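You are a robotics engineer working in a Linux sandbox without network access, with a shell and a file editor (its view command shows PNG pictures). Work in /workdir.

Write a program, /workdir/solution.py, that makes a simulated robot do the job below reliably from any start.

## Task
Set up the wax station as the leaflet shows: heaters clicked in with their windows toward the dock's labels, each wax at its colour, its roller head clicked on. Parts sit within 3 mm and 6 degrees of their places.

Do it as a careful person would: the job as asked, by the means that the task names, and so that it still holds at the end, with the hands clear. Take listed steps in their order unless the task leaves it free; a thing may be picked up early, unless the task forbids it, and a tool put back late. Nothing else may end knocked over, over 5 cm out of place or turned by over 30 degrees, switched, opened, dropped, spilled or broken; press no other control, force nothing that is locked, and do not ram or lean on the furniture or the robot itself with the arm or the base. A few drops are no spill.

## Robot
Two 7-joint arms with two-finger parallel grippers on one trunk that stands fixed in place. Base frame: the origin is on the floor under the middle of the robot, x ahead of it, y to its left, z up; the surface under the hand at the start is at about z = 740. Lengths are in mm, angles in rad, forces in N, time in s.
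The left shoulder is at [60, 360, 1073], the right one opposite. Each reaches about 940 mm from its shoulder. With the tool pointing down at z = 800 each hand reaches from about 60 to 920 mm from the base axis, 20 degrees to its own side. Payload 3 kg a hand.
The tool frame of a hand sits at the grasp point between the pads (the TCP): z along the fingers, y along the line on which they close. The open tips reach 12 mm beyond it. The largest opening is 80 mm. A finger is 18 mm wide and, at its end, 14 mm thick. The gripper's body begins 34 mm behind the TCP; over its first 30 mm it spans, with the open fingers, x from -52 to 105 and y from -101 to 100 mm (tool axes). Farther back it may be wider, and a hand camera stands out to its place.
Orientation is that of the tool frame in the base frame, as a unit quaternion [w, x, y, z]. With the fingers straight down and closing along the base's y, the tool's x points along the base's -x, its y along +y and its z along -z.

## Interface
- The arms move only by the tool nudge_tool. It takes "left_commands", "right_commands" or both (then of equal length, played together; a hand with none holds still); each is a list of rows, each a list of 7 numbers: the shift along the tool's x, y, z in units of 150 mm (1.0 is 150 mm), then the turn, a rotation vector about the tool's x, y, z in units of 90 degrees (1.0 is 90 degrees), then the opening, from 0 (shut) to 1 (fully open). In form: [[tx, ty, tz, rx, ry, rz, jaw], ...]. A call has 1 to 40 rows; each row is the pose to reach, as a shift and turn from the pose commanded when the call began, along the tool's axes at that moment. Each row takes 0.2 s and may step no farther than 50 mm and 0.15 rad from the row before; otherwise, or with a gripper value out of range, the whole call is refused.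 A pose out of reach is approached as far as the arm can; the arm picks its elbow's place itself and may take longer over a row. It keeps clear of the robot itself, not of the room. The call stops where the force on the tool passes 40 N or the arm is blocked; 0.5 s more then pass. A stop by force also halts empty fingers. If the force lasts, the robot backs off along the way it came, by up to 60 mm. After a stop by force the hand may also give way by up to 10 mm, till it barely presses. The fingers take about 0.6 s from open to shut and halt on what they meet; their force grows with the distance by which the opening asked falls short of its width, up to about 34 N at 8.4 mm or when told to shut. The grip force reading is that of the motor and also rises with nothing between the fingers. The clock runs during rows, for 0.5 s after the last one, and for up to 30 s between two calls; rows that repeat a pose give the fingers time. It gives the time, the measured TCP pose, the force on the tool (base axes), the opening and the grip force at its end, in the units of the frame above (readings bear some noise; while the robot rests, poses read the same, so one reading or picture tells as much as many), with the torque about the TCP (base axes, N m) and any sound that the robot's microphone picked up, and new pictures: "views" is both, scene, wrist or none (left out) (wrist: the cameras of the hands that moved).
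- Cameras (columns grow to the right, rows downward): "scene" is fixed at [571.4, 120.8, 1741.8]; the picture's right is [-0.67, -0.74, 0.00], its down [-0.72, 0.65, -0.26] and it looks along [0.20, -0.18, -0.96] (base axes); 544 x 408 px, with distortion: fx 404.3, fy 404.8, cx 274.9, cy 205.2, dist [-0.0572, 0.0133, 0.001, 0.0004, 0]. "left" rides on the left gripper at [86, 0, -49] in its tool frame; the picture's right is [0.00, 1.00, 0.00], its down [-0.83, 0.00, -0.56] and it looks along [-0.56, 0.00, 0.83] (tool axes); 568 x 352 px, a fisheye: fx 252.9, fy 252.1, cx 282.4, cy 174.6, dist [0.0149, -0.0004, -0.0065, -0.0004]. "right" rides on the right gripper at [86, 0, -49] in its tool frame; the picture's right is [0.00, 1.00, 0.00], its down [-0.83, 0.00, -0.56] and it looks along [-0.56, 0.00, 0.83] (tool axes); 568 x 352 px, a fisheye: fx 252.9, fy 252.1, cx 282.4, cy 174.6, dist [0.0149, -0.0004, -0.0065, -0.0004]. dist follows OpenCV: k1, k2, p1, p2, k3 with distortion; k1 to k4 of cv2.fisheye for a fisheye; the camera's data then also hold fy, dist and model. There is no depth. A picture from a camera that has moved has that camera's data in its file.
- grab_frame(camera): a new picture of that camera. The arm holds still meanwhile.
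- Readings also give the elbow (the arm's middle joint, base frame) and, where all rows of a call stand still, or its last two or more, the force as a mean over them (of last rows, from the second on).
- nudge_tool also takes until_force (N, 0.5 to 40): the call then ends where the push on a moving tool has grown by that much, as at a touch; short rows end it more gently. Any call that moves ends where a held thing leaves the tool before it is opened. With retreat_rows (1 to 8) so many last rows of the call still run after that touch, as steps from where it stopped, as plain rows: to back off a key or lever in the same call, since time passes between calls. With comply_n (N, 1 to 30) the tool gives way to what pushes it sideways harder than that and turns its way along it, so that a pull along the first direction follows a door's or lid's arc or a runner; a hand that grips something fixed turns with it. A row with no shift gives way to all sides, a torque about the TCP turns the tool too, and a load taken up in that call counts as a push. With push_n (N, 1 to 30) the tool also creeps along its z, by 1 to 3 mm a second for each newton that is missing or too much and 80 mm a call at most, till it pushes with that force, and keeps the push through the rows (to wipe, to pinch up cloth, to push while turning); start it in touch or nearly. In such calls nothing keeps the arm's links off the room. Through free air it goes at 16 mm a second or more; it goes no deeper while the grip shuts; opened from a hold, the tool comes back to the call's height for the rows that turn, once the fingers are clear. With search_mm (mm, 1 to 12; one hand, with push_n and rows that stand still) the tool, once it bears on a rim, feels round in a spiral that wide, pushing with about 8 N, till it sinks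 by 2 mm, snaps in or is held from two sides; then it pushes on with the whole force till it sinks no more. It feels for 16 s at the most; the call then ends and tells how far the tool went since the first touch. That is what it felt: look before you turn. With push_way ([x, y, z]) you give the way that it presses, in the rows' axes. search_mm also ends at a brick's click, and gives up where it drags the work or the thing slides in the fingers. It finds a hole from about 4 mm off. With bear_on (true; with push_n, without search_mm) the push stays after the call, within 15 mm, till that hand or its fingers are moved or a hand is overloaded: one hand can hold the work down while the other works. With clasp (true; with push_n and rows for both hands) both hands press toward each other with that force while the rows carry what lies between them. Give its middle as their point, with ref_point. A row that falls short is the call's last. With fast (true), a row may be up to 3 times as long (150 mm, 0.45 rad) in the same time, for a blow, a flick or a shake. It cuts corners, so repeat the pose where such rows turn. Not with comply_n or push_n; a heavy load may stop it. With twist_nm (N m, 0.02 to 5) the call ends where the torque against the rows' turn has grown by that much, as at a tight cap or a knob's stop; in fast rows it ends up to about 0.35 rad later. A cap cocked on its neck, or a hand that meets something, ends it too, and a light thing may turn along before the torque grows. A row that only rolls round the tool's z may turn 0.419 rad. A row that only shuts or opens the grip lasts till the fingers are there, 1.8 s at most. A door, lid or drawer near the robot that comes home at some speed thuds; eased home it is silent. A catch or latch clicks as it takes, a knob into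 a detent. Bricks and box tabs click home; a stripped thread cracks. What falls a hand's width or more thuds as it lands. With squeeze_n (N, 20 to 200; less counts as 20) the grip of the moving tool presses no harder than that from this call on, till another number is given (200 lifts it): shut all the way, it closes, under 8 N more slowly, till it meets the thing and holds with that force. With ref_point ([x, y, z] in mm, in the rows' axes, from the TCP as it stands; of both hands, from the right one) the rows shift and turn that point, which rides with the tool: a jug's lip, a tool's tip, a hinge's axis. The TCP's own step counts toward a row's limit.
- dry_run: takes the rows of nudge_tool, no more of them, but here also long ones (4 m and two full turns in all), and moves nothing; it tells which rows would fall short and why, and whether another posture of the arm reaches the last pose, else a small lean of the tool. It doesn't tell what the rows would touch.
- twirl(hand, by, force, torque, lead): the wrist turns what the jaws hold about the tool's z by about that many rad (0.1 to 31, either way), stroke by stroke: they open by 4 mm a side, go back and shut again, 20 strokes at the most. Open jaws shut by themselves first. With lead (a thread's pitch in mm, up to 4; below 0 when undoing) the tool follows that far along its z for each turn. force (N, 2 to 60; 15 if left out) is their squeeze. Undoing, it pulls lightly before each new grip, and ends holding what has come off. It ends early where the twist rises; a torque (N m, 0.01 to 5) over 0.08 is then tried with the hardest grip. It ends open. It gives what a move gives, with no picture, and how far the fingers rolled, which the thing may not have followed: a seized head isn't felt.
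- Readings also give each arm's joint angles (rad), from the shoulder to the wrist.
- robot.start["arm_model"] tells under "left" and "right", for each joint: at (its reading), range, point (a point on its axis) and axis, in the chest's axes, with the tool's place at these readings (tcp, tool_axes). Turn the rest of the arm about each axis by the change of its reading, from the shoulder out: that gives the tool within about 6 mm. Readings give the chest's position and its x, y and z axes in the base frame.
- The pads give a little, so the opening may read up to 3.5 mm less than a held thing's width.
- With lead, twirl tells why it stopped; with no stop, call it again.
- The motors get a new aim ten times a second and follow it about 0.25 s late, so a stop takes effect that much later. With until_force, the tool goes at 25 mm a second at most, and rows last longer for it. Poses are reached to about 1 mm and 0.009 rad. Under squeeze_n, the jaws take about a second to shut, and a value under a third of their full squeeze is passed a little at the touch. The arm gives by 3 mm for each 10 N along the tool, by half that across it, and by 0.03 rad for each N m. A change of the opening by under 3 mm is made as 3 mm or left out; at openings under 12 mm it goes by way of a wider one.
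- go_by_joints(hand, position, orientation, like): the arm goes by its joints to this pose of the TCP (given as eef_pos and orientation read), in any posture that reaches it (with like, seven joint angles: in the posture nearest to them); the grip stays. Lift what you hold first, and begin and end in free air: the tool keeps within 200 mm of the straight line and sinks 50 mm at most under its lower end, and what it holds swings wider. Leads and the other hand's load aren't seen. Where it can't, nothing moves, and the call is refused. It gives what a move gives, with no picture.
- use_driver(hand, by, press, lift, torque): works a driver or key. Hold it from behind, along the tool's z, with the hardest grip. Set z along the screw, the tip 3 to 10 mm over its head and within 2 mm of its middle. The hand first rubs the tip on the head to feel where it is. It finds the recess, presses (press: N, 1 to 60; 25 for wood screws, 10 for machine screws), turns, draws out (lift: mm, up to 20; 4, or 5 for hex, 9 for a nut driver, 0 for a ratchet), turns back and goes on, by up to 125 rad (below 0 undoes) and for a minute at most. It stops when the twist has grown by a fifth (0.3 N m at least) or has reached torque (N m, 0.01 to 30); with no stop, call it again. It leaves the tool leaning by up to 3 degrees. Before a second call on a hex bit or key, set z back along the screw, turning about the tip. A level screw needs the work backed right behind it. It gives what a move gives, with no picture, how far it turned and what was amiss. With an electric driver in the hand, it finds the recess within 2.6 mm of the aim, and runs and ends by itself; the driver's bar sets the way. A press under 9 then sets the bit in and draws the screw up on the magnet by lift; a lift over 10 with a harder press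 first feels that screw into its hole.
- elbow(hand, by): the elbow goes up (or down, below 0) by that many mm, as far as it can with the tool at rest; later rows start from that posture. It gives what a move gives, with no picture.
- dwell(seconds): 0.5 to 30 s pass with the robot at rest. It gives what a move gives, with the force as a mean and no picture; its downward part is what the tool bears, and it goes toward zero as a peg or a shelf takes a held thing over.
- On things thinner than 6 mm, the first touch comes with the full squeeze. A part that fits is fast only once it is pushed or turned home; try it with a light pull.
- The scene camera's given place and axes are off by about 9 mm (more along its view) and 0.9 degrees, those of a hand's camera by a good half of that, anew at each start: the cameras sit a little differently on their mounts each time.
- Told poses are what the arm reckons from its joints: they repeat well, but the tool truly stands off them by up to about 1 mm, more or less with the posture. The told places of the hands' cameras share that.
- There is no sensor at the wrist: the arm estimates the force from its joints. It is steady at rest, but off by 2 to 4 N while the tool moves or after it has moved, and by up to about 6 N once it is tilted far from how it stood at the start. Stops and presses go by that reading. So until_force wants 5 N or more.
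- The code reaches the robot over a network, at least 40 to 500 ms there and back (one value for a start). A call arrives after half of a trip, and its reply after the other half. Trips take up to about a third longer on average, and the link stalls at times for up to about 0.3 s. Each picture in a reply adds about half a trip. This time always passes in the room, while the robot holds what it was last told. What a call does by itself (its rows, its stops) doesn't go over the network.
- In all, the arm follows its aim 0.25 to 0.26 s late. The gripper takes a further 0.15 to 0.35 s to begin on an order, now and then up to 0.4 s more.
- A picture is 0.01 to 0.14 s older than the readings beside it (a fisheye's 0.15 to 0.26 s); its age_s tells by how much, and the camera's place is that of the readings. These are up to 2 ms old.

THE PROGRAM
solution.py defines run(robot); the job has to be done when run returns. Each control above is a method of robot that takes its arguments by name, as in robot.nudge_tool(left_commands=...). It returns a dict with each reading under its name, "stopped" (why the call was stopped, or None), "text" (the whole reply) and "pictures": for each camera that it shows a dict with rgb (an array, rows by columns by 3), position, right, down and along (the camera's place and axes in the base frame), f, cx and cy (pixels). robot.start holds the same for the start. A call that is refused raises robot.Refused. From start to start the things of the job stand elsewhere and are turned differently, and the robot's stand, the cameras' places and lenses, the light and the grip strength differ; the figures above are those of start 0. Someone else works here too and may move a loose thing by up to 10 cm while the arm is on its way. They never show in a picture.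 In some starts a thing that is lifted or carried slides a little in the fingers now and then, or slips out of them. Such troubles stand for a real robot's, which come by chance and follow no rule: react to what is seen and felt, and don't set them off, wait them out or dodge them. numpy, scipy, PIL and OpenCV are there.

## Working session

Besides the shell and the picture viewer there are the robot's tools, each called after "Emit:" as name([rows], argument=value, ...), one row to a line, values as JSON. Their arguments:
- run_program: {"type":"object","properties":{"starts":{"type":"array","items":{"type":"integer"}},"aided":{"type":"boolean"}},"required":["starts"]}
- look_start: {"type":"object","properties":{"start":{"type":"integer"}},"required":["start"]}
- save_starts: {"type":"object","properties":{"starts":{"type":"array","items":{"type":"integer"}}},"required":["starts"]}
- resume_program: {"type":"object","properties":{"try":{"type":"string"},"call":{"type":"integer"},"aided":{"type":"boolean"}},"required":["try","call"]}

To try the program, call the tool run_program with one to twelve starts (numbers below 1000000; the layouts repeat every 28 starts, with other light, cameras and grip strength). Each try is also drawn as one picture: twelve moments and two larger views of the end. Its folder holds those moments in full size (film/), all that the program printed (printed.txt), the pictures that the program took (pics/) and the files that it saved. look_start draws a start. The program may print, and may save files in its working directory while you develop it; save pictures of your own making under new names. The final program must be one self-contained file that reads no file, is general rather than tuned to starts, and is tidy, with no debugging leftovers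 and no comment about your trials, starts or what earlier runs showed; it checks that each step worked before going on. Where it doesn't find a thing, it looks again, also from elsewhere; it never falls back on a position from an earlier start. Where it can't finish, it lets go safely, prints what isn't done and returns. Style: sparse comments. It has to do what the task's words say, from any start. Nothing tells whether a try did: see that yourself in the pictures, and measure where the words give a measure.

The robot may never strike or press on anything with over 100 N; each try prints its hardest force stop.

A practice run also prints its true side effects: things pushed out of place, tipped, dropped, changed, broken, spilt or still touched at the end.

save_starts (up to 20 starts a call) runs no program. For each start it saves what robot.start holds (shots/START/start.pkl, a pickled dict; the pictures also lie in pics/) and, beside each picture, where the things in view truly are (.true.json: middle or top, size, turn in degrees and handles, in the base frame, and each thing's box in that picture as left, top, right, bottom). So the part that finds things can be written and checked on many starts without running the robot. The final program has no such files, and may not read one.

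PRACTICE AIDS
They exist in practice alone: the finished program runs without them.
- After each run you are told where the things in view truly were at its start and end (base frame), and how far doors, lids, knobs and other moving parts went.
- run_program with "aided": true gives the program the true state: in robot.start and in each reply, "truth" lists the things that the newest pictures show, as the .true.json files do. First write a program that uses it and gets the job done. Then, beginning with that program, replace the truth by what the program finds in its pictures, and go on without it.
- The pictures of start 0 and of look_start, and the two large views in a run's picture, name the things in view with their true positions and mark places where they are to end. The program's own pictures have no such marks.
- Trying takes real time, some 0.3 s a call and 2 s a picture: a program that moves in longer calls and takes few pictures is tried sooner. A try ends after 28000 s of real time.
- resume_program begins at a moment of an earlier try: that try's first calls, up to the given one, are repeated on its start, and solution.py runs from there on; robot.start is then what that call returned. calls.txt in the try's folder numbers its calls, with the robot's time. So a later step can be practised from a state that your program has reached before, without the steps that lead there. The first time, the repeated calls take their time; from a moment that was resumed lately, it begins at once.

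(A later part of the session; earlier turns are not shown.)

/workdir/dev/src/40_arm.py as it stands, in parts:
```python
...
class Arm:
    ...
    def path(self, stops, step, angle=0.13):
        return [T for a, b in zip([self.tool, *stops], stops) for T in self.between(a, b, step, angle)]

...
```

```bash
cd /workdir; cat runs/041_start*/calls.txt | awk '{ $1="";$2="";$3=""; print}' | sort | uniq -c | sort -rn | head -20; for d in runs/041_start*; do echo $d $(ls $d/pics/*.png | wc -l) $(tail -1 $d/calls.txt) $(md5sum < $d/solution.py); done; ls runs/041_start451/film runs/041_start451/pics | head -40
```

```text
   3433    nudge_tool
    898    grab_frame
    167    dry_run
runs/041_start444 100 481 964.8 s nudge_tool a39b474ec38d7c6e850f6f635a714a88 -
runs/041_start445 88 432 743.5 s nudge_tool a39b474ec38d7c6e850f6f635a714a88 -
runs/041_start446 92 445 814.4 s nudge_tool a39b474ec38d7c6e850f6f635a714a88 -
runs/041_start447 90 447 821.8 s nudge_tool a39b474ec38d7c6e850f6f635a714a88 -
runs/041_start448 83 417 778.5 s nudge_tool a39b474ec38d7c6e850f6f635a714a88 -
runs/041_start449 87 428 755.2 s nudge_tool a39b474ec38d7c6e850f6f635a714a88 -
runs/041_start450 90 438 762.1 s nudge_tool a39b474ec38d7c6e850f6f635a714a88 -
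runs/041_start451 115 520 1036.2 s nudge_tool a39b474ec38d7c6e850f6f635a714a88 -
runs/041_start452 99 466 837.0 s nudge_tool a39b474ec38d7c6e850f6f635a714a88 -
runs/041_start453 84 424 773.8 s nudge_tool a39b474ec38d7c6e850f6f635a714a88 -
runs/041_start451/film:
00_0s.png
01_42s.png
02_67s.png
03_137s.png
04_195s.png
05_248s.png
06_349s.png
07_434s.png
08_601s.png
09_828s.png
10_919s.png
11_1036s.png

runs/041_start451/pics:
000_left.json
000_left.png
000_right.json
000_right.png
000_scene.json
000_scene.png
005_left.json
005_left.png
008_left.json
008_left.png
010_left.json
010_left.png
013_left.json
013_left.png
015_left.json
015_left.png
018_left.json
018_left.png
020_left.json
020_left.png
023_left.json
023_left.png
025_left.json
025_left.png
029_right.json
```

View /workdir/runs/041_start451/film.png

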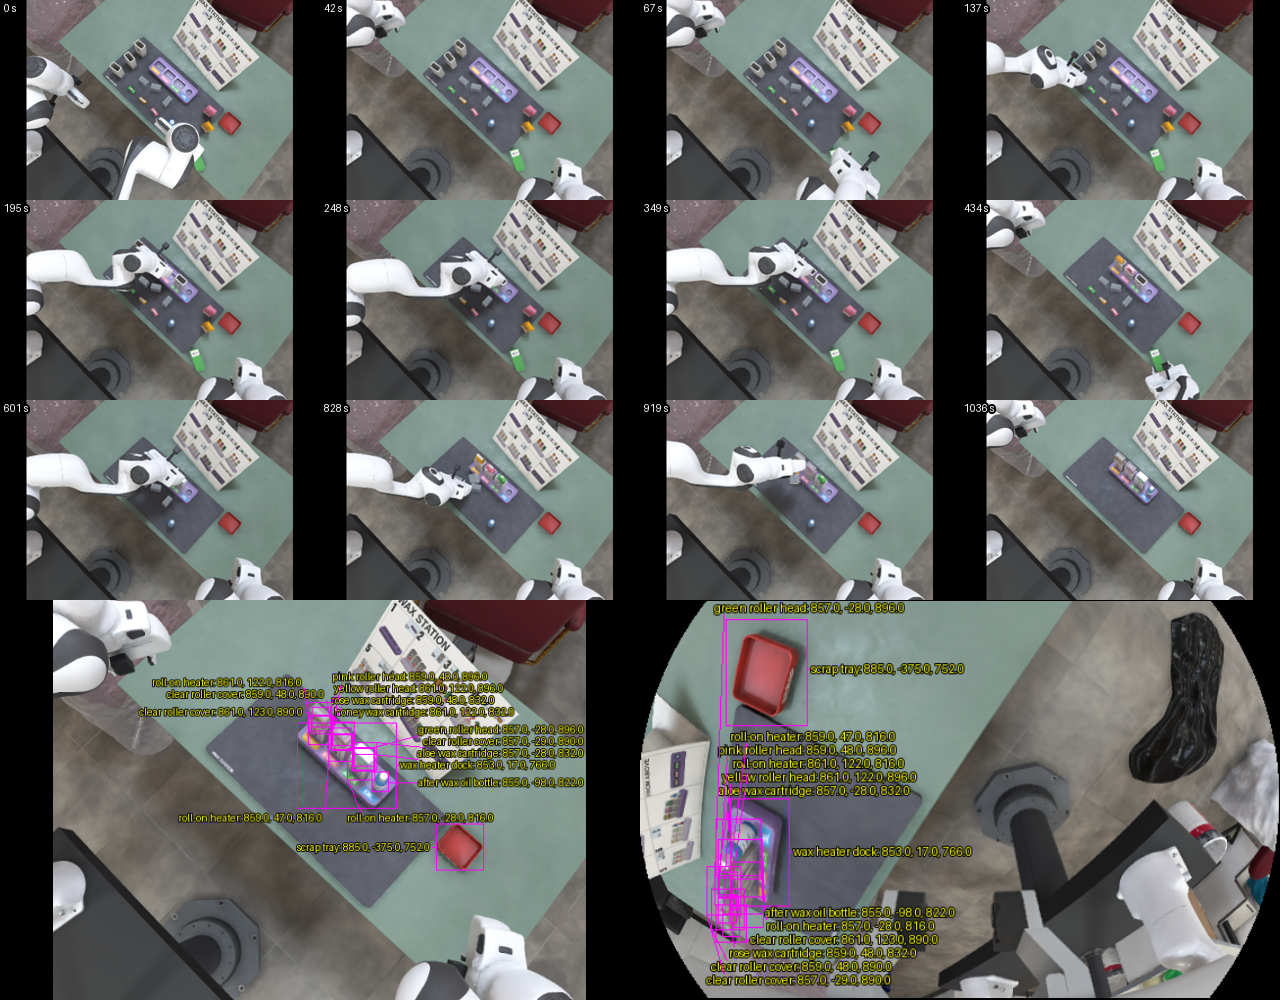

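View /workdir/runs/041_start444/film.png

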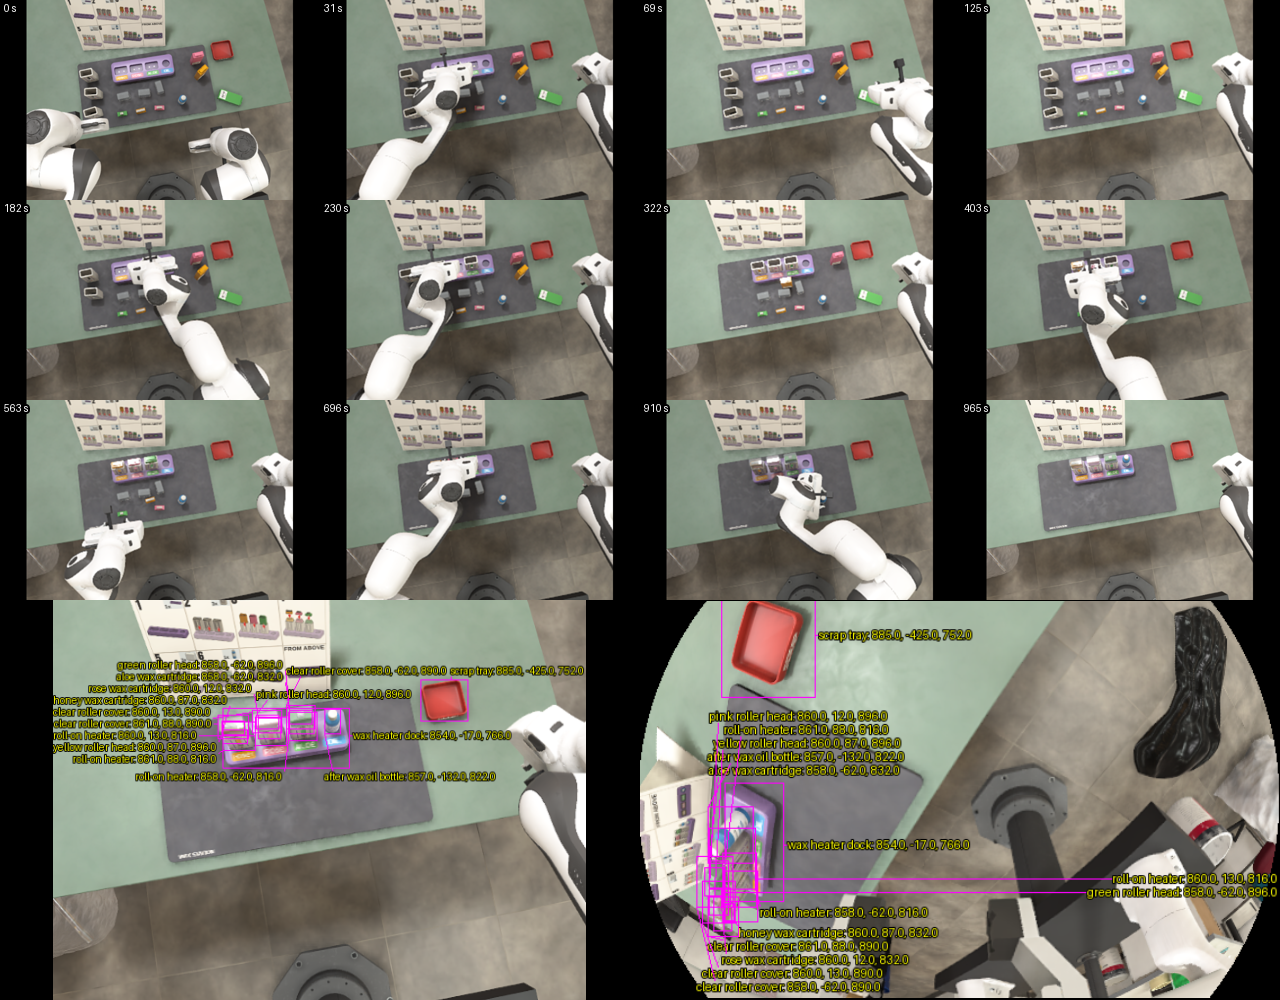

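View /workdir/runs/041_start452/film.png

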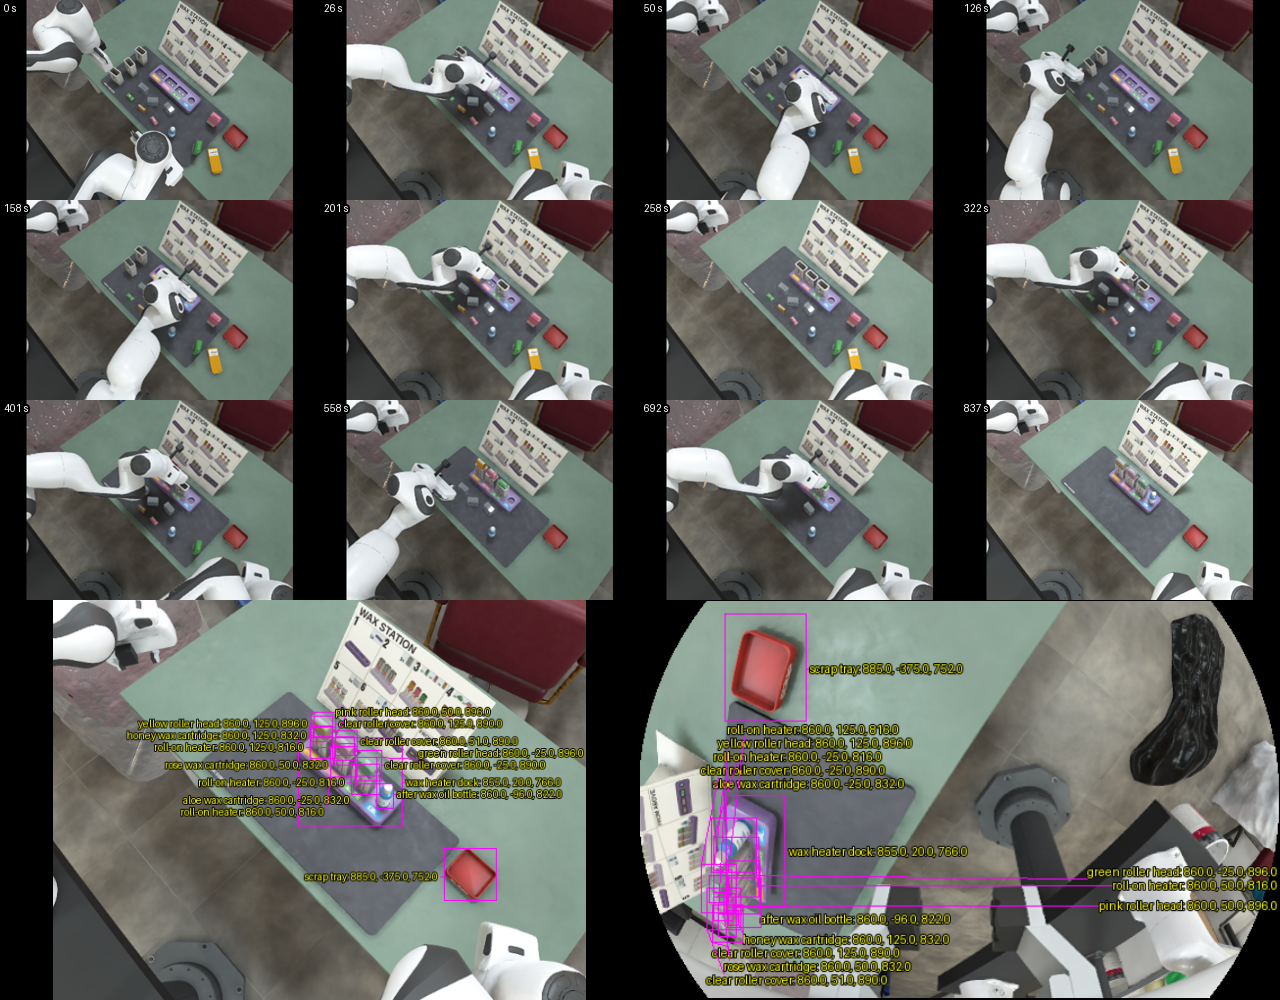

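```bash
cd /workdir; grep -n -E "^def |^class |    def " solution.py | sed -n 1,200p
```

```text
23:def pose(rotation=None, at=(0, 0, 0)):
31:def turn(axis, degrees):
35:def inverse(T):
39:def apply(T, points):
43:def shifted(T, by):
47:def twist(six):
51:def untwist(T):
55:def degrees_between(A, B):
59:def heading(vector):
63:def wrapped(degrees, period=360.0):
67:def unit(v):
71:def box_corners(low, high):
75:def grid(low, high, pitch):
86:def ring(width, depth, radius, at=(0, 0, 0), axes=(X, Y), steps=4):
97:def loft(*sections, steps=4):
102:class Solid:
105:    def __init__(self, corners, colour, weight=1.0):
111:    def outside(self, points):
114:    def span(self, eye, points):
123:class Mark:
126:    def __init__(self, points, normal, colour, weight=1.0):
130:class Shape:
131:    def __init__(self, kind, colour, solids, marks=()):
140:    def outside(self, points):
143:    def painted_points(self, count=700):
161:    def colour_at(self, point, normal, plain):
174:def dock_shape():
184:def heater_shape():
191:def wax_shape(colour):
199:def head_shape(colour, roller):
205:def cover_shape():
211:def bottle_shape():
247:class Camera:
248:    def __init__(self):
252:class View:
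253:    def __init__(self, picture, camera, opening):
266:    def pose(self):
269:    def bend(self, angle):
272:    def project(self, points):
279:    def rays(self, pixels):
287:    def on_level(self, pixels, z):
291:    def draw(self, mask, corners, value):
296:    def balance(self, dock):
321:    def shows(self, pixels):
325:def ramp(value, middle, width):
329:def colour_maps(rgb):
350:def sample(image, pixels, how=cv2.INTER_LINEAR):
360:def hand_outline(opening):
372:def along_outline(points, eye, spacing):
383:def outline(shape, eye, spacing):
414:def hidden(eye, points, things, see_through=("cover",), margin=1.0):
429:class Edges:
432:    def __init__(self, view, group, reach, others=()):
449:    def search(self, view, tints, reach):
467:    def firmness(self):
474:def fit(group, views, frame, slack, reaches=(10, 6, 4, 3, 2, 2), others=()):
504:def calibrate(views, dock, height_doubt):
517:        def misses(x):
549:def free_masks(views, things):
562:def rivals(shape, things, T=None):
570:def pixel_indices(view, points):
575:def agreement(shape, poses, views, masks, count=None):
594:def likely_spots(shape, levels, spots, views, masks, count):
611:def resting(shape, rotation, spot):
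617:def apart(shape, A, B):
621:def distinct(shape, poses, views, masks, count):
632:def climb(shape, T, views, masks):
642:def tumble(shape, T, views, masks):
653:def best_of(shape, poses, improve, views, masks, count):
664:def resting_guesses(shape, postures, spots, views, masks, count):
676:def leaning_guesses(shape, spots, views, masks, count):
685:def nearest_views(shape, T, views, others, count):
693:def flipped(shape, T, axis):
706:def opening_evidence(opening, T, views, others):
722:def rim_evidence(T, views, others):
744:def is_upright(T):
748:class Part:
749:    def __init__(self, shape, name):
755:    def orient(self, views, others):
763:class Scene:
766:    def __init__(self, dock):
775:    def known(self, but=None):
778:    def things(self, but=None):
781:    def move_dock(self, motion):
782:        def moved(T):
790:    def dock_motion(self, views):
804:    def floor(self):
808:    def backdrop(self):
812:    def ground(self, points):
814:        def over(shape, T):
820:    def from_edge(self, points):
824:    def spots(self, pitch):
829:    def stands(self, T):
832:    def refine(self, shape, T, views, others, sag=(3, 4, 4)):
857:    def has_room(self, shape, T, others):
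864:    def guesses(self, shape, views, others):
875:    def search(self, shape, views, others):
893:def rough_dock(views):
908:class Setback(Exception):
912:class Slip(Setback):
916:class Surprise(Setback):
920:def attitude(azimuth, tilt, spin):
925:def spin_of(T):
929:def at_height(T, z):
933:class Arm:
934:    def __init__(self, robot, name):
945:    def take(self, reply):
955:    def coordinates(self, T):
961:    def between(self, start, end, step, angle=0.13):
969:    def path(self, stops, step, angle=0.13):
972:    def rows(self, path):
980:    def reaches(self, stops):
991:    def send(self, path, **options):
1004:    def move(self, *stops, step=40, **options):
1024:    def off(self, T):
1027:    def go(self, *stops, within=3.0, step=40):
1042:    def is_wound_up(self):
1046:    def unwind(self):
1052:    def set_jaw(self, opening, **options):
1056:    def lower(self, T, force=8, step=5):
1060:    def sink(self, T, within=3.0):
1067:    def push(self, *forces):
1072:    def push_home(self):
1084:    def carrying(self, T):
1088:    def slide(self):
1092:    def let_go(self, by):
1096:    def rise(self, by):
1099:    def look(self):
1115:def hand_boxes(opening):
1120:class Obstacles:
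1123:    def __init__(self, boxes):
1128:    def clearance(self, boxes, poses, enough=15.0):
1149:def boxes_of(things):
1153:def wrists(arm, tools):
1161:def arm_clearance(arm, obstacles, boxes, tools, enough=15.0):
1168:def awkwardness(arm, tools):
1187:def hold(tilt, height):
1192:def width_in(shape, grasp):
1199:def look_alikes(shape, count=24):
1204:def opening_for(shape, grasp, skew=0):
1209:def skewed(tool, degrees):
1213:def clears(shape, grasp):
1225:def shifting_grasps(shape):
1240:class Move(collections.namedtuple("Move", "cost arm start grasp end seats skew", defaults=[0])):
1243:    def grip(self, T):
1247:    def resembles(self, other):
1254:class Planner:
1257:    def __init__(self, scene, arms, part):
1265:    def obstacles(self, parts):
1269:    def costs(self, arm, poses, grasp, things=None, gape=12):
1284:    def turning(self, start, ends):
1289:    def seatings(self, seat):
1303:    def direct(self, seat):
1310:    def places(self):
1340:    def holds(self):
1345:    def remaining(self, seat):
1357:    def picks(self, arm, grasp, things):
1368:    def toward(self, left, things=None):
1379:    def by_spot(self, seat):
1382:    def aside(self, blocked):
1390:    def blockers(self, seat):
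1404:    def shoves(self, length=45.0):
1456:class Job:
1457:    def __init__(self, robot):
1465:    def park(self, arm):
1471:    def use(self, arm):
1476:    def clear_heights(self, arm, tools, part, held, margin):
1486:    def route(self, arm, start, goal):
1497:    def carry_route(self, arm, start, goal, part, held):
1506:    def travel(self, arm, goal):
1513:    def look(self, arm):
1518:    def look_from(self, arm, x, y, z, tilt=34, spin=None):
1526:    def find_dock(self):
1536:    def survey(self):
1548:    def feel_height(self, arm):
1561:    def find_in(self, views, parts):
1569:    def look_around(self, point):
1576:    def look_everywhere(self):
1580:    def find_dock_again(self):
1589:    def find_missing(self):
1593:        def missing():
1605:    def confirm_around(self, point, views):
1614:    def notice_changes(self, view, part):
1626:    def check_openings(self, heater):
1640:    def confirm(self, part, view):
1658:    def pick(self, part, move):
1679:    def check_hold(self, view, arm, margin=0.15):
1683:        def fitted(slide, swing, slack=(4, 0.4, 4, 0.5, 6, 0.5), reaches=(12, 8, 5, 3, 2, 2)):
1698:    def clings(self, part, view, rise):
1700:        def support(shift, slack):
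1709:    def shed(self, arm, part, rise):
1721:    def put_down(self, arm, place):
1736:    def shove(self, part):
1752:    def seat_of(self, kind, colour):
1757:    def check_seat(self, view, arm, colour):
1770:    def sight(self, arm, colour, tool, margin):
1779:    def insert(self, arm, colour, spun):
1784:        def over(height, nudge=(0, 0)):
1787:        def left():
1820:    def press(self, arm, part, firmly=False):
```

```bash
cd /workdir; cat > /tmp/mont.py <<'E'
import sys,glob,os,json,cv2,numpy as np
d=sys.argv[1]
times={int(l.split()[0]):float(l.split()[1]) for l in open(d+'/calls.txt')}
fs=sorted(glob.glob(d+'/pics/*.png'))
lo,hi=float(sys.argv[2]),float(sys.argv[3])
T=[]
for f in fs:
    n=int(os.path.basename(f).split('_')[0])
    t=times.get(n,times.get(n-1,0))
    if not lo<=t<=hi: continue
    im=cv2.resize(cv2.imread(f),(284,176),interpolation=cv2.INTER_AREA)
    cv2.putText(im,'%s %ds'%(os.path.basename(f)[:-4],t),(2,14),0,0.5,(0,255,255),1)
    T.append(im)
C=6
while len(T)%C: T.append(np.zeros_like(T[0]))
cv2.imwrite(sys.argv[4],np.vstack([np.hstack(T[i:i+C]) for i in range(0,len(T),C)]))
print(len(T))
E
python3 /tmp/mont.py runs/041_start444 125 560 /tmp/m444a.png; python3 /tmp/mont.py runs/041_start444 560 1100 /tmp/m444b.png; python3 /tmp/mont.py runs/041_start451 125 560 /tmp/m451a.png; python3 /tmp/mont.py runs/041_start451 560 1100 /tmp/m451b.png
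```

```text
30
42
30
54
```

```bash
cd /workdir; sed -n 1655,2006p solution.py
```

```text
        if changed:
            raise Surprise("things aren't where they were")

    def pick(self, part, move):
        """Grips the part and lifts it gently."""
        arm, shape = move.arm, part.shape
        width = width_in(shape, move.grasp)
        part.pose, arm.jaw = move.start, opening_for(shape, move.grasp, move.skew)
        above = apply(part.pose, shape.corners)[:, 2].max() + FINGER_DROP + 12
        self.travel(arm, at_height(move.grip(part.pose), above + 35))
        for approach in (arm.sink, arm.go):
            self.confirm(part, self.look(arm))
            tool = move.grip(part.pose)
            approach(at_height(tool, above), within=1.5)
        arm.lower(tool)
        if arm.off(tool)[0] < 4:
            arm.set_jaw(0, squeeze_n=20 if shape is COVER else 200)
        if abs(arm.opening + 1 - width) > 4:
            part.found = False
            raise Setback(f"the {part.name} wasn't gripped")
        arm.load, part.faint = part, False
        arm.held = arm.gripped = inverse(move.grasp)
        arm.go(shifted(arm.tool, Z * 25), step=8)

    def check_hold(self, view, arm, margin=0.15):
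        """Finds how the held part sits in the fingers. A slide has to fit better by the margin."""
        shape = arm.load.shape

        def fitted(slide, swing, slack=(4, 0.4, 4, 0.5, 6, 0.5), reaches=(12, 8, 5, 3, 2, 2)):
            T = shifted(view.tool @ pose(turn(Y, swing)) @ arm.held, -Z * slide)
            found = fit([(shape, T)], [view], view.tool, slack, reaches)
            return (found.support - 0.3) * found.length, found.support, found.motion @ T

        _, support, T = fitted(0, 0, (1.5, 0.4, 1.5, 0.3, 0.05, 0.3), (4, 3, 2, 2))
        for swings in ((0,), (-20, -10, 10, 20)):
            _, better, slid = max((fitted(slide, swing) for slide in (0, 5, 10, 15) for swing in swings),
                                  key=lambda found: found[0])
            if better > support + margin:
                support, T = better, slid
            if support > 0.45:
                arm.held = inverse(view.tool) @ T
                return

    def clings(self, part, view, rise):
        """Tells whether a part that was let go has risen with one of the fingers."""
        def support(shift, slack):
            T = shifted(part.pose, shift)
            frame = pose(view.tool[:3, :3], apply(T, part.shape.middle))
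            return fit([(part.shape, T)], [view], frame, slack, (8, 5, 3, 2, 2), others).support

        others = self.scene.things(part)
        hanging = max(support(Z * rise + view.tool[:3, 1] * side, (3, 3, 3, 4, 4, 4)) for side in (-6, 6))
        return hanging > max(support(0, (3, 3, 1, 1, 1, 4)), 0.35)

    def shed(self, arm, part, rise):
        """Frees a part that clings to a finger, by pressing it on the table while opening further."""
        above = arm.tool
        for _ in range(3):
            if not self.clings(part, self.look(arm), rise):
                break
            if not arm.lower(shifted(above, -Z * (rise + 8)), 6, step=3):
                arm.push(12)
                arm.jaw = min(arm.jaw + 12, OPEN)
                arm.push(12, 3)
            arm.go(above, step=20)

    def put_down(self, arm, place):
        part, hover = arm.load, shifted(place, Z * (SLIDE + 6))
        self.travel(arm, arm.carrying(hover))
        arm.sink(arm.carrying(hover))
        self.check_hold(self.look(arm), arm)
        arm.go(arm.carrying(hover), within=1.5)
        arm.lower(arm.carrying(shifted(place, -Z * (8 + arm.slide()))), 6)
        if not -7 - arm.slide() < arm.tool[2, 3] - arm.carrying(place)[2, 3] < 7:
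            raise Setback(f"there is no room to put the {part.name} down")
        arm.let_go(12)
        part.pose, part.found = place, part.shape.kind != "head" or is_upright(place)
        arm.rise(30)
        if part.shape is COVER:
            self.shed(arm, part, 30)

    def shove(self, part):
        """Pushes a part out of a tight place with the fingertips. Tells whether that could be done."""
        for _, arm, start, end in Planner(self.scene, self.arms, part).shoves()[:6]:
            self.use(arm)
            if arm.reaches([*self.route(arm, arm.tool, start), start, end]):
                arm.jaw = 0
                self.travel(arm, start)
                if arm.lower(start, step=10):
                    arm.move(end, step=5, until_force=8)
                part.pose = shifted(part.pose, (arm.tool - start)[:3, 3] * (1, 1, 0))
                arm.rise(50)
                return True
        return False

    # -------------------------------------------------- seating

    def seat_of(self, kind, colour):
        base = SEATING[kind].base
        under = self.stacks[colour][base].pose if base else self.scene.dock @ pose(at=(SLOT_X[colour], 5, 0))
        return shifted(under, Z * SEATING[kind].height)

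    def check_seat(self, view, arm, colour):
        """Follows the dock, which slides easily, and what stands in it."""
        stack = list(self.stacks[colour].values())
        group = [(p.shape, p.pose) for p in stack] or [(DOCK, self.scene.dock)]
        others = [(p.shape, p.pose) for p in self.scene.known() if p.seated and p not in stack]
        seat = self.seat_of(arm.load.shape.kind, colour)
        motion, support, *_ = fit(group, [view], seat, (3, 3, 0.1, 0.02, 0.02, 1), (8, 5, 3, 2, 2),
                                  others + [(arm.load.shape, view.tool @ arm.held)])
        if support < 0.3:
            self.dock_lost = True
            raise Setback("the seat isn't where it was")
        self.scene.move_dock(motion)

    def sight(self, arm, colour, tool, margin):
        """Looks at the held part and its seat together."""
        slid = inverse(tool) @ shifted(tool @ arm.held, -Z * SLIDE)
        clear = max(self.clear_heights(arm, [tool], arm.load, held, 5)[0] for held in (arm.held, slid))
        arm.sink(at_height(tool, max(tool[2, 3], clear)))
        view = self.look(arm)
        self.check_hold(view, arm, margin)
        self.check_seat(view, arm, colour)

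    def insert(self, arm, colour, spun):
        """Takes the held part as far into its seat as the grip allows. Gives the way that is left."""
        kind = arm.load.shape.kind
        how = SEATING[kind]

        def over(height, nudge=(0, 0)):
            return arm.carrying(self.seat_of(kind, colour) @ pose(at=(*nudge, height)) @ spun)

        def left():
            return arm.tool[2, 3] - over(0)[2, 3]

        self.travel(arm, over(how.entry + 25, (0, -how.look_from)))
        for attempt, nudge in enumerate(NUDGES):
            if nudge == (0, 0):
                before = over(how.entry + 8, (0, 12 * attempt - how.look_from))
                if attempt:
                    self.travel(arm, before)
                self.sight(arm, colour, before, 0.15 if not attempt else 1 if kind == "head" else 0.05)
                level = max(left(), how.entry + 8)
                arm.go(at_height(arm.tool, over(level)[2, 3]), over(level), step=20)
            arm.go(over(how.entry + 4, nudge), within=0.8, step=20)
            doubt = arm.slide() if kind in ("cover", "bottle") else 0  # these go down till they touch
            arm.lower(over(how.lowest - doubt, nudge))
            if kind == "head" and 3 < left() < how.entry + 4:  # a head binds almost at once
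                arm.push(18, 29, 3)
            elif kind == "head":  # the touch tells better than a picture how far it has slid
                T = arm.tool @ arm.gripped
                slide = np.clip(T[2, 3] - self.seat_of(kind, colour)[2, 3] - how.entry + 1.5, 0, SLIDE)
                arm.held = inverse(arm.tool) @ shifted(T, -Z * slide)
            elif kind == "wax" and left() < how.entry - 3.2:
                arm.move(shifted(arm.tool, Z * (how.lowest - left())), step=6, comply_n=3, until_force=33)
                arm.push(3)
            elif kind in ("cover", "bottle") and 2 < left() < how.entry - 3.2:
                arm.push(12, 3)
            if arm.clicked if kind == "head" else -6 - doubt < left() < how.inside:
                if kind == "heater":  # the fingers have no room to open between two heaters
                    arm.go(shifted(arm.tool, Z * (13.5 - left())))
                return left()
            arm.go(at_height(arm.tool, over(how.entry + 8)[2, 3]), step=20)
        raise Setback(f"the {arm.load.name} didn't go in")

    def press(self, arm, part, firmly=False):
        """Presses on the part's top with the fingertips. Gives how far it stands above its seat."""
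        home = pose(arm.tool[:3, :3], apply(part.pose, Z * (part.shape.high[2] + FINGER_DROP)))
        arm.go(at_height(home, max(arm.tool[2, 3], home[2, 3] + 20)))
        arm.set_jaw(SEATING[part.shape.kind].press_opening)
        touched = not arm.lower(shifted(home, -Z * 10), step=3)
        if touched and not firmly:
            arm.push(4)
        left = (arm.push_home() if touched and firmly else arm.tool[2, 3]) - home[2, 3]
        arm.rise(30)
        return left

    def shows_in_seat(self, part, view, highest=0.0):
        """Tells whether the view shows the part in its seat, or at most so far above it."""
        shape, others = part.shape, [(p.shape, p.pose) for p in self.scene.known(part)]
        for height in np.arange(0, highest + 4, 8):
            T = shifted(part.pose, Z * height)
            motion, support, *_ = fit([(shape, T)], [view], T, (1.5, 1.5, 4, 1, 1, 1), (5, 3, 2, 2), others)
            points, normals, colours = shape.paint
            tops = (normals[:, 2] > 0.5) & (colours != COLOURS.index("clear"))
            rows, columns = pixel_indices(view, apply(motion @ T, points[tops]))
            coloured = view.colours[rows, columns, colours[tops]][view.mask[rows, columns] > 0]
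            if (support > 0.55 and np.r_[coloured, 0.5].mean() > 0.3
                    and np.linalg.norm((motion @ T - T)[:2, 3]) < 4):
                return True
        return False

    def seat(self, arm, colour, end):
        part, kind = arm.load, arm.load.shape.kind
        how = SEATING[kind]
        spun = inverse(self.seat_of(kind, colour)) @ end
        arm.clicked = False
        try:
            left = max(self.insert(arm, colour, spun), 0)
            arm.let_go(5)
        except Slip:
            if np.linalg.norm(part.pose[:2, 3] - self.seat_of(kind, colour)[:2, 3]) > 10:
                raise
            left = how.entry
        part.pose, part.found = self.seat_of(kind, colour) @ spun, False
        if kind == "head" and not arm.clicked:  # pressed from above it would cock, so it is gripped anew
            part.pose, part.found = shifted(part.pose, Z * how.entry), True
            raise Slip(f"the {part.name} was left loose on its wax")
        for rise in (55 if kind == "wax" else 40, 30):
            arm.rise(rise)
            if self.shows_in_seat(part, self.look(arm), left):
                break
        else:
            left = self.press(arm, part)
        for presses in range(4):
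            if left < -2.5:
                self.stacks[colour].pop(kind, None)
                part.found = part.seated = False
                raise Setback(f"the {part.name} isn't in its seat")
            part.found, part.seated, self.stacks[colour][kind] = True, True, part
            part.home = arm.clicked if how.snaps else left < 2.2
            if part.home or presses == 3:
                break
            left = self.press(arm, part, firmly=True)

    # -------------------------------------------------- the steps

    def reachable(self, part, move):
        arm, held = move.arm, inverse(move.grasp)
        self.use(arm)
        start, end = move.grip(move.start), move.end @ move.grasp
        entry = shifted(end, Z * (SEATING[part.shape.kind].entry + 8 if move.seats else 15))
        return arm.reaches([*self.route(arm, arm.tool, start), start,
                            *self.carry_route(arm, start, entry, part, held), end])

    def options(self, parts, seat):
        """Moves that bring one of the parts closer to the seat, the best first."""
        planners = [(part, Planner(self.scene, self.arms, part)) for part in parts]
        for tier in (Planner.direct, Planner.by_spot):
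            moves = [(move, part) for part, planner in planners for move in tier(planner, seat)[:6]]
            yield from sorted(moves, key=lambda option: option[0].cost)
        for part, planner in planners:
            for other, blocked in planner.blockers(seat):
                for move in Planner(self.scene, self.arms, other).aside(blocked)[:6]:
                    yield move, other

    def choose(self, shape, colour):
        """The best move that an arm can make and that hasn't failed before, with its part."""
        parts = [p for p in self.scene.known() if p.shape is shape and not p.seated]
        for part in parts if shape is HEATER else []:
            self.check_openings(part)
        for move, part in self.options(parts, self.seat_of(shape.kind, colour)):
            if not any(map(move.resembles, self.failed)) and self.reachable(part, move):
                return move, part
        self.failed.clear()
        for part in parts:
            if self.shove(part):
                break
        raise Setback(f"no way was found to bring a {shape.kind} to its seat")

    def advance(self, shape, colour):
        """Makes one move toward seating a part."""
        self.find_missing()
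        move, part = self.choose(shape, colour)
        try:
            self.pick(part, move)
            if move.seats:
                self.seat(move.arm, colour, move.end)
            else:
                self.put_down(move.arm, move.end)
        except Setback as setback:
            if not isinstance(setback, (Slip, Surprise)) and not self.dock_lost:
                self.failed.append(move)
            self.free_hand(move.arm, move.grip(move.start) @ inverse(move.grasp))

    def free_hand(self, arm, origin):
        """Puts a held part back where it came from, or else down where the hand is."""
        if arm.load:
            with contextlib.suppress(Setback):
                return self.put_down(arm, origin)
        self.lay_down(arm)

    def lay_down(self, arm):
        if arm.load:
            arm.lower(at_height(arm.tool, self.scene.site[2, 3]), 6)
            arm.load.pose, arm.load.found = arm.tool @ arm.held, False
        arm.let_go(12 if arm.jaw == 0 else 0)
        arm.rise(40)

    def install(self, shape, colour):
        after, stack, stuck = SEATING[shape.kind].after, self.stacks[colour], 0
        for _ in range(14):
            if shape.kind in stack or after and after not in stack or stuck == 4:
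                break
            try:
                self.advance(shape, colour)
            except Setback:
                stuck += 1
                for part in self.scene.parts:
                    if part.shape is shape and not part.seated:
                        part.found, part.searches = False, 0

    def is_in_seat(self, part, colour):
        """Looks for a part in its seat, and feels for it where the pictures leave a doubt."""
        arm = self.arms[int(SLOT_X[colour] > 0)]
        if any(self.shows_in_seat(part, self.look_from(arm, SLOT_X[colour] + dx, -60, 240))
               for dx in (0, 30, -30)):
            return True
        self.travel(arm, pose(self.scene.dock[:3, :3], part.pose[:3, 3]) @ hold(40, part.shape.high[2] + 40))
        return self.press(arm, part) > -2.5

    def inspect(self):
        """Goes over the station and strikes off what has come away."""
        for colour, stack in self.stacks.items():
            while stack and not self.is_in_seat(list(stack.values())[-1], colour):
                _, part = stack.popitem()
                part.found = part.seated = False

    def work(self):
        self.survey()
        for _ in range(3):
            for shape, colour in STEPS:
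                self.install(shape, colour)
            self.inspect()
            if all(shape.kind in self.stacks[colour] for shape, colour in STEPS):
                break

    def withdraw(self):
        for arm in self.arms:
            try:
                if arm.load:
                    self.lay_down(arm)
                self.park(arm)
            except Setback as setback:
                print(f"Trouble in withdrawing: {setback}.")

    def report(self):
        for shape, colour in STEPS:
            part = self.stacks[colour].get(shape.kind)
            if part is None or not part.home:
                state = "isn't pressed home" if part else "isn't in place"
                print(f"Not done: the {shape.kind} at the {colour} label {state}.")


def run(robot):
    job = Job(robot)
    try:
        job.work()
    except Exception as trouble:
        print(f"Stopped: {trouble}.")
    job.withdraw()
    job.report()
```

View /tmp/m444a.png

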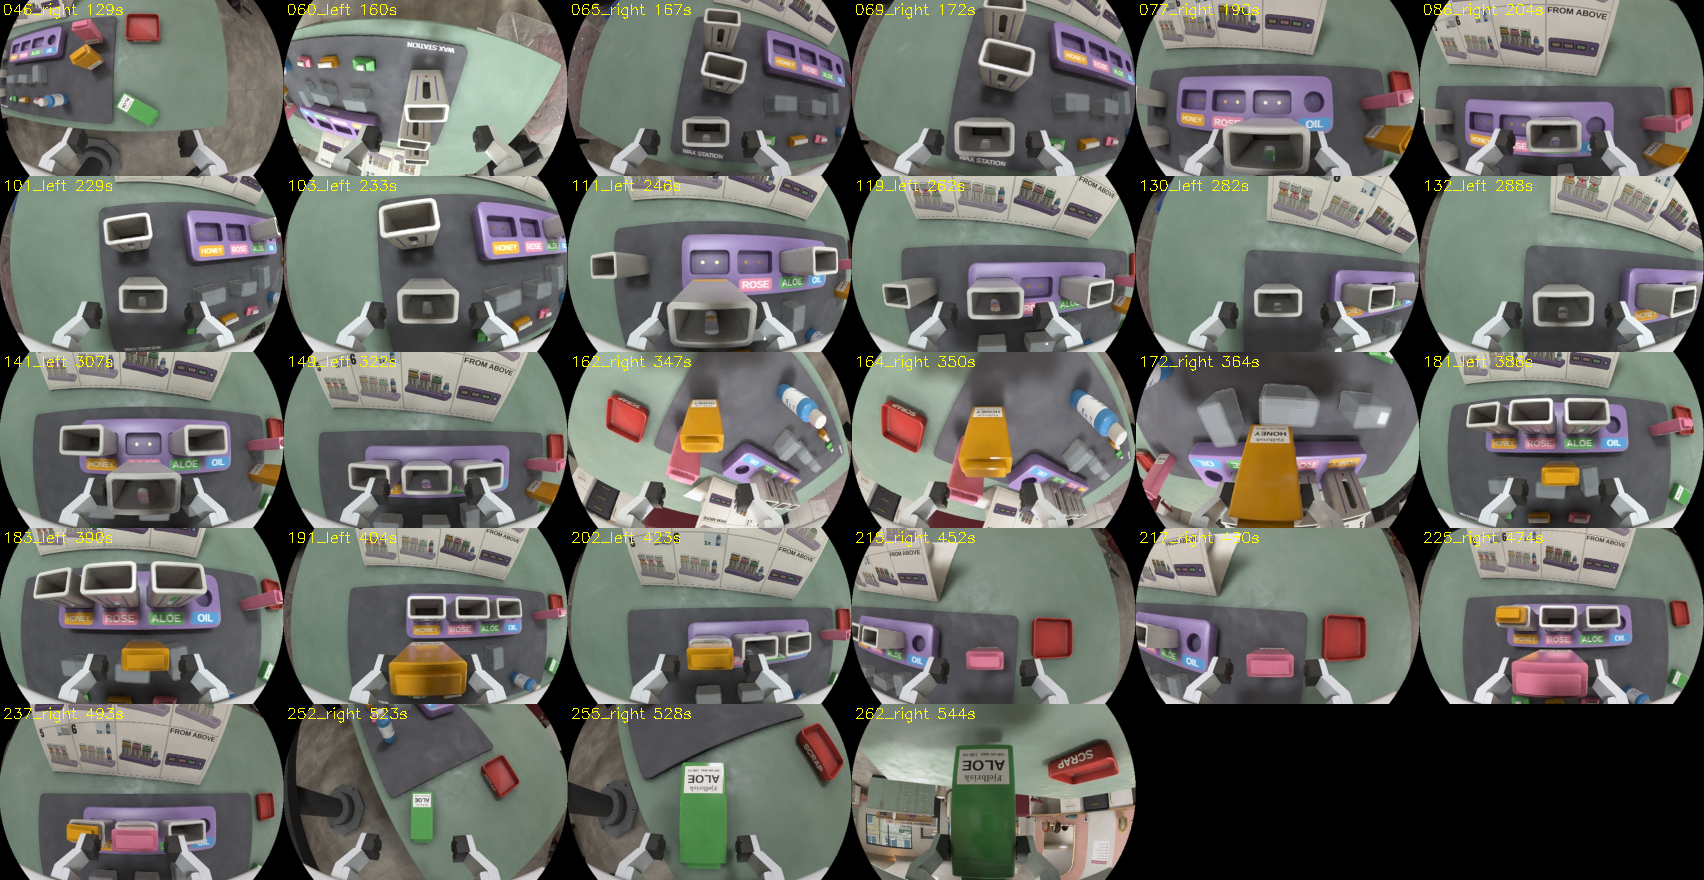

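View /tmp/m444b.png

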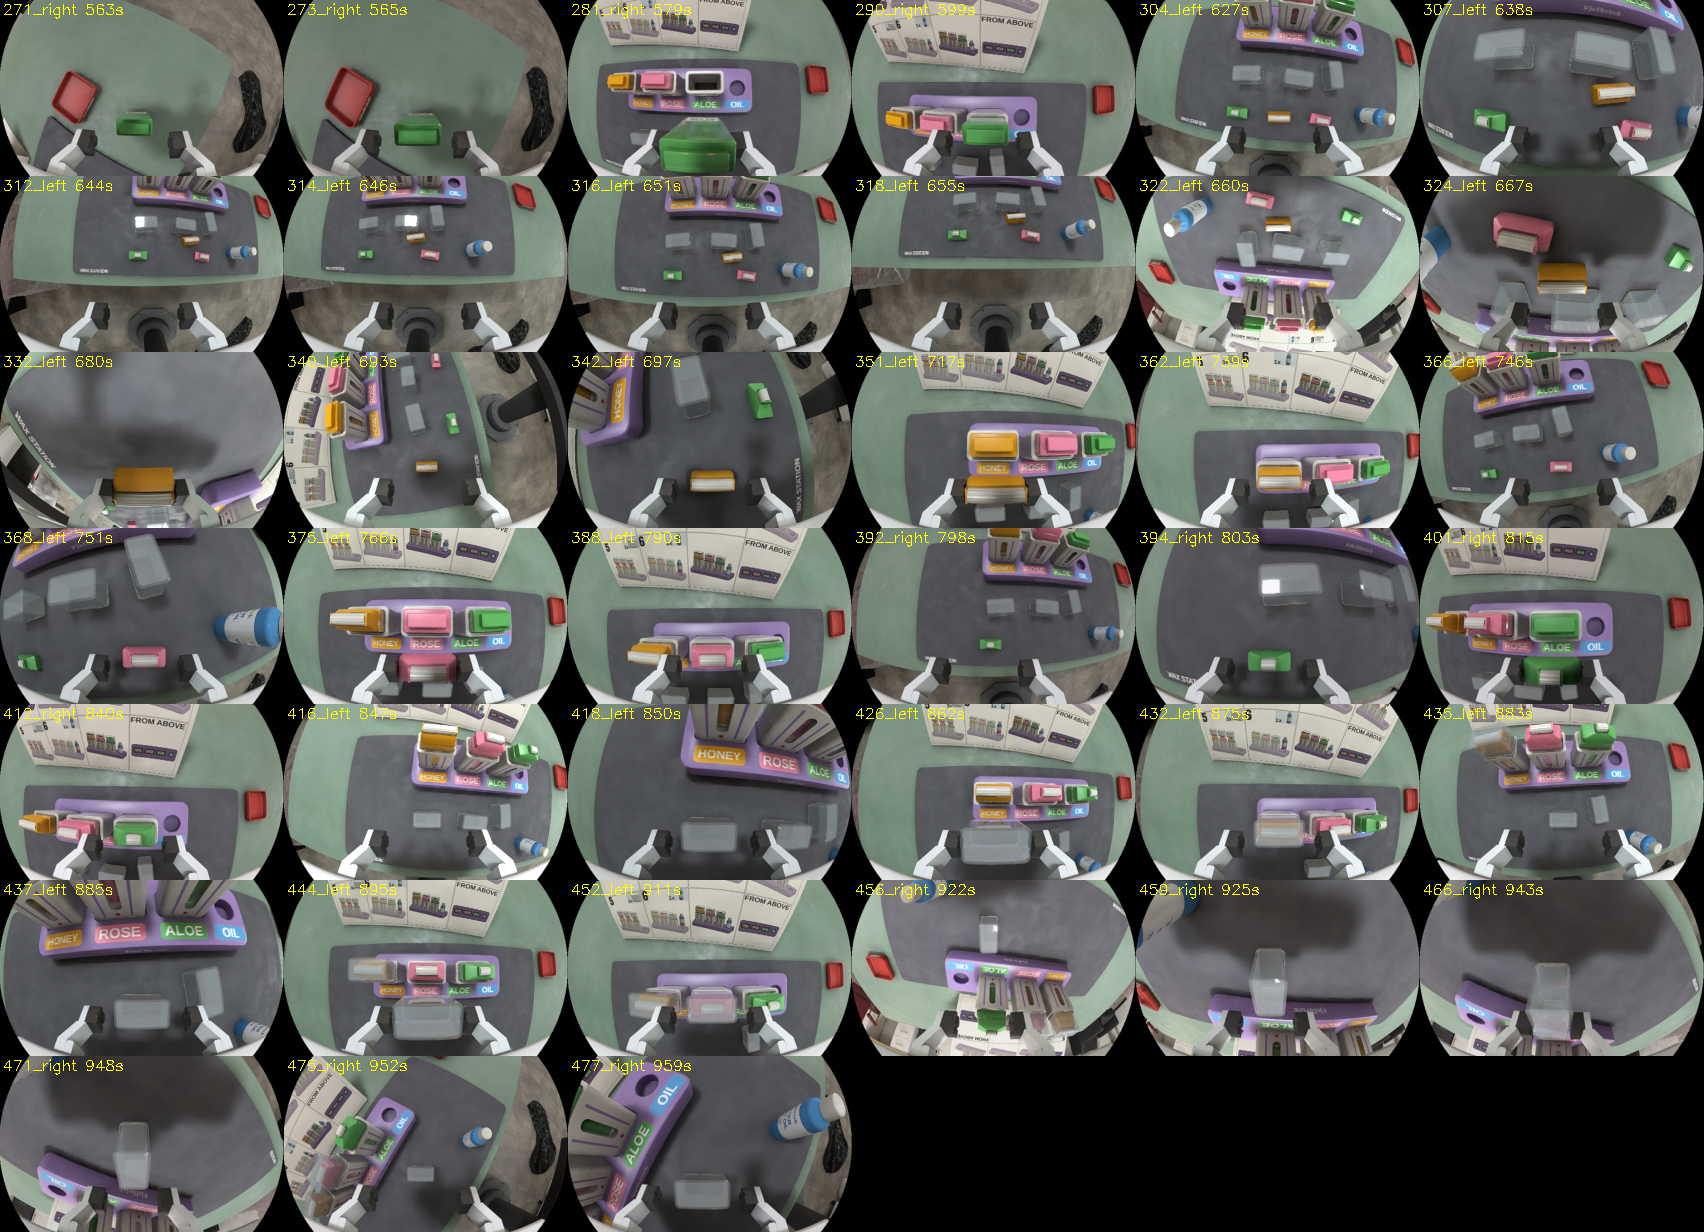

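```bash
cd /workdir; cat > /tmp/mont2.py <<'E'
import sys,glob,os,cv2,numpy as np
for s in range(444,454):
    d=f'runs/041_start{s}'
    fs=sorted(glob.glob(d+'/pics/*.png'))
    fs=[f for f in fs if int(os.path.basename(f).split('_')[0])>(470 if s==444 else 44)]
    T=[]
    for f in fs:
        im=cv2.resize(cv2.imread(f),(220,136),interpolation=cv2.INTER_AREA)
        cv2.putText(im,os.path.basename(f)[:5],(2,12),0,0.45,(0,255,255),1)
        T.append(im)
    C=9
    while len(T)%C: T.append(np.zeros_like(T[0]))
    cv2.imwrite(f'/tmp/all{s}.png',np.vstack([np.hstack(T[i:i+C]) for i in range(0,len(T),C)]))
    print(s,len(fs))
E
python3 /tmp/mont2.py
```

```text
444 17
445 69
446 73
447 71
448 64
449 68
450 71
451 96
452 80
453 65
```

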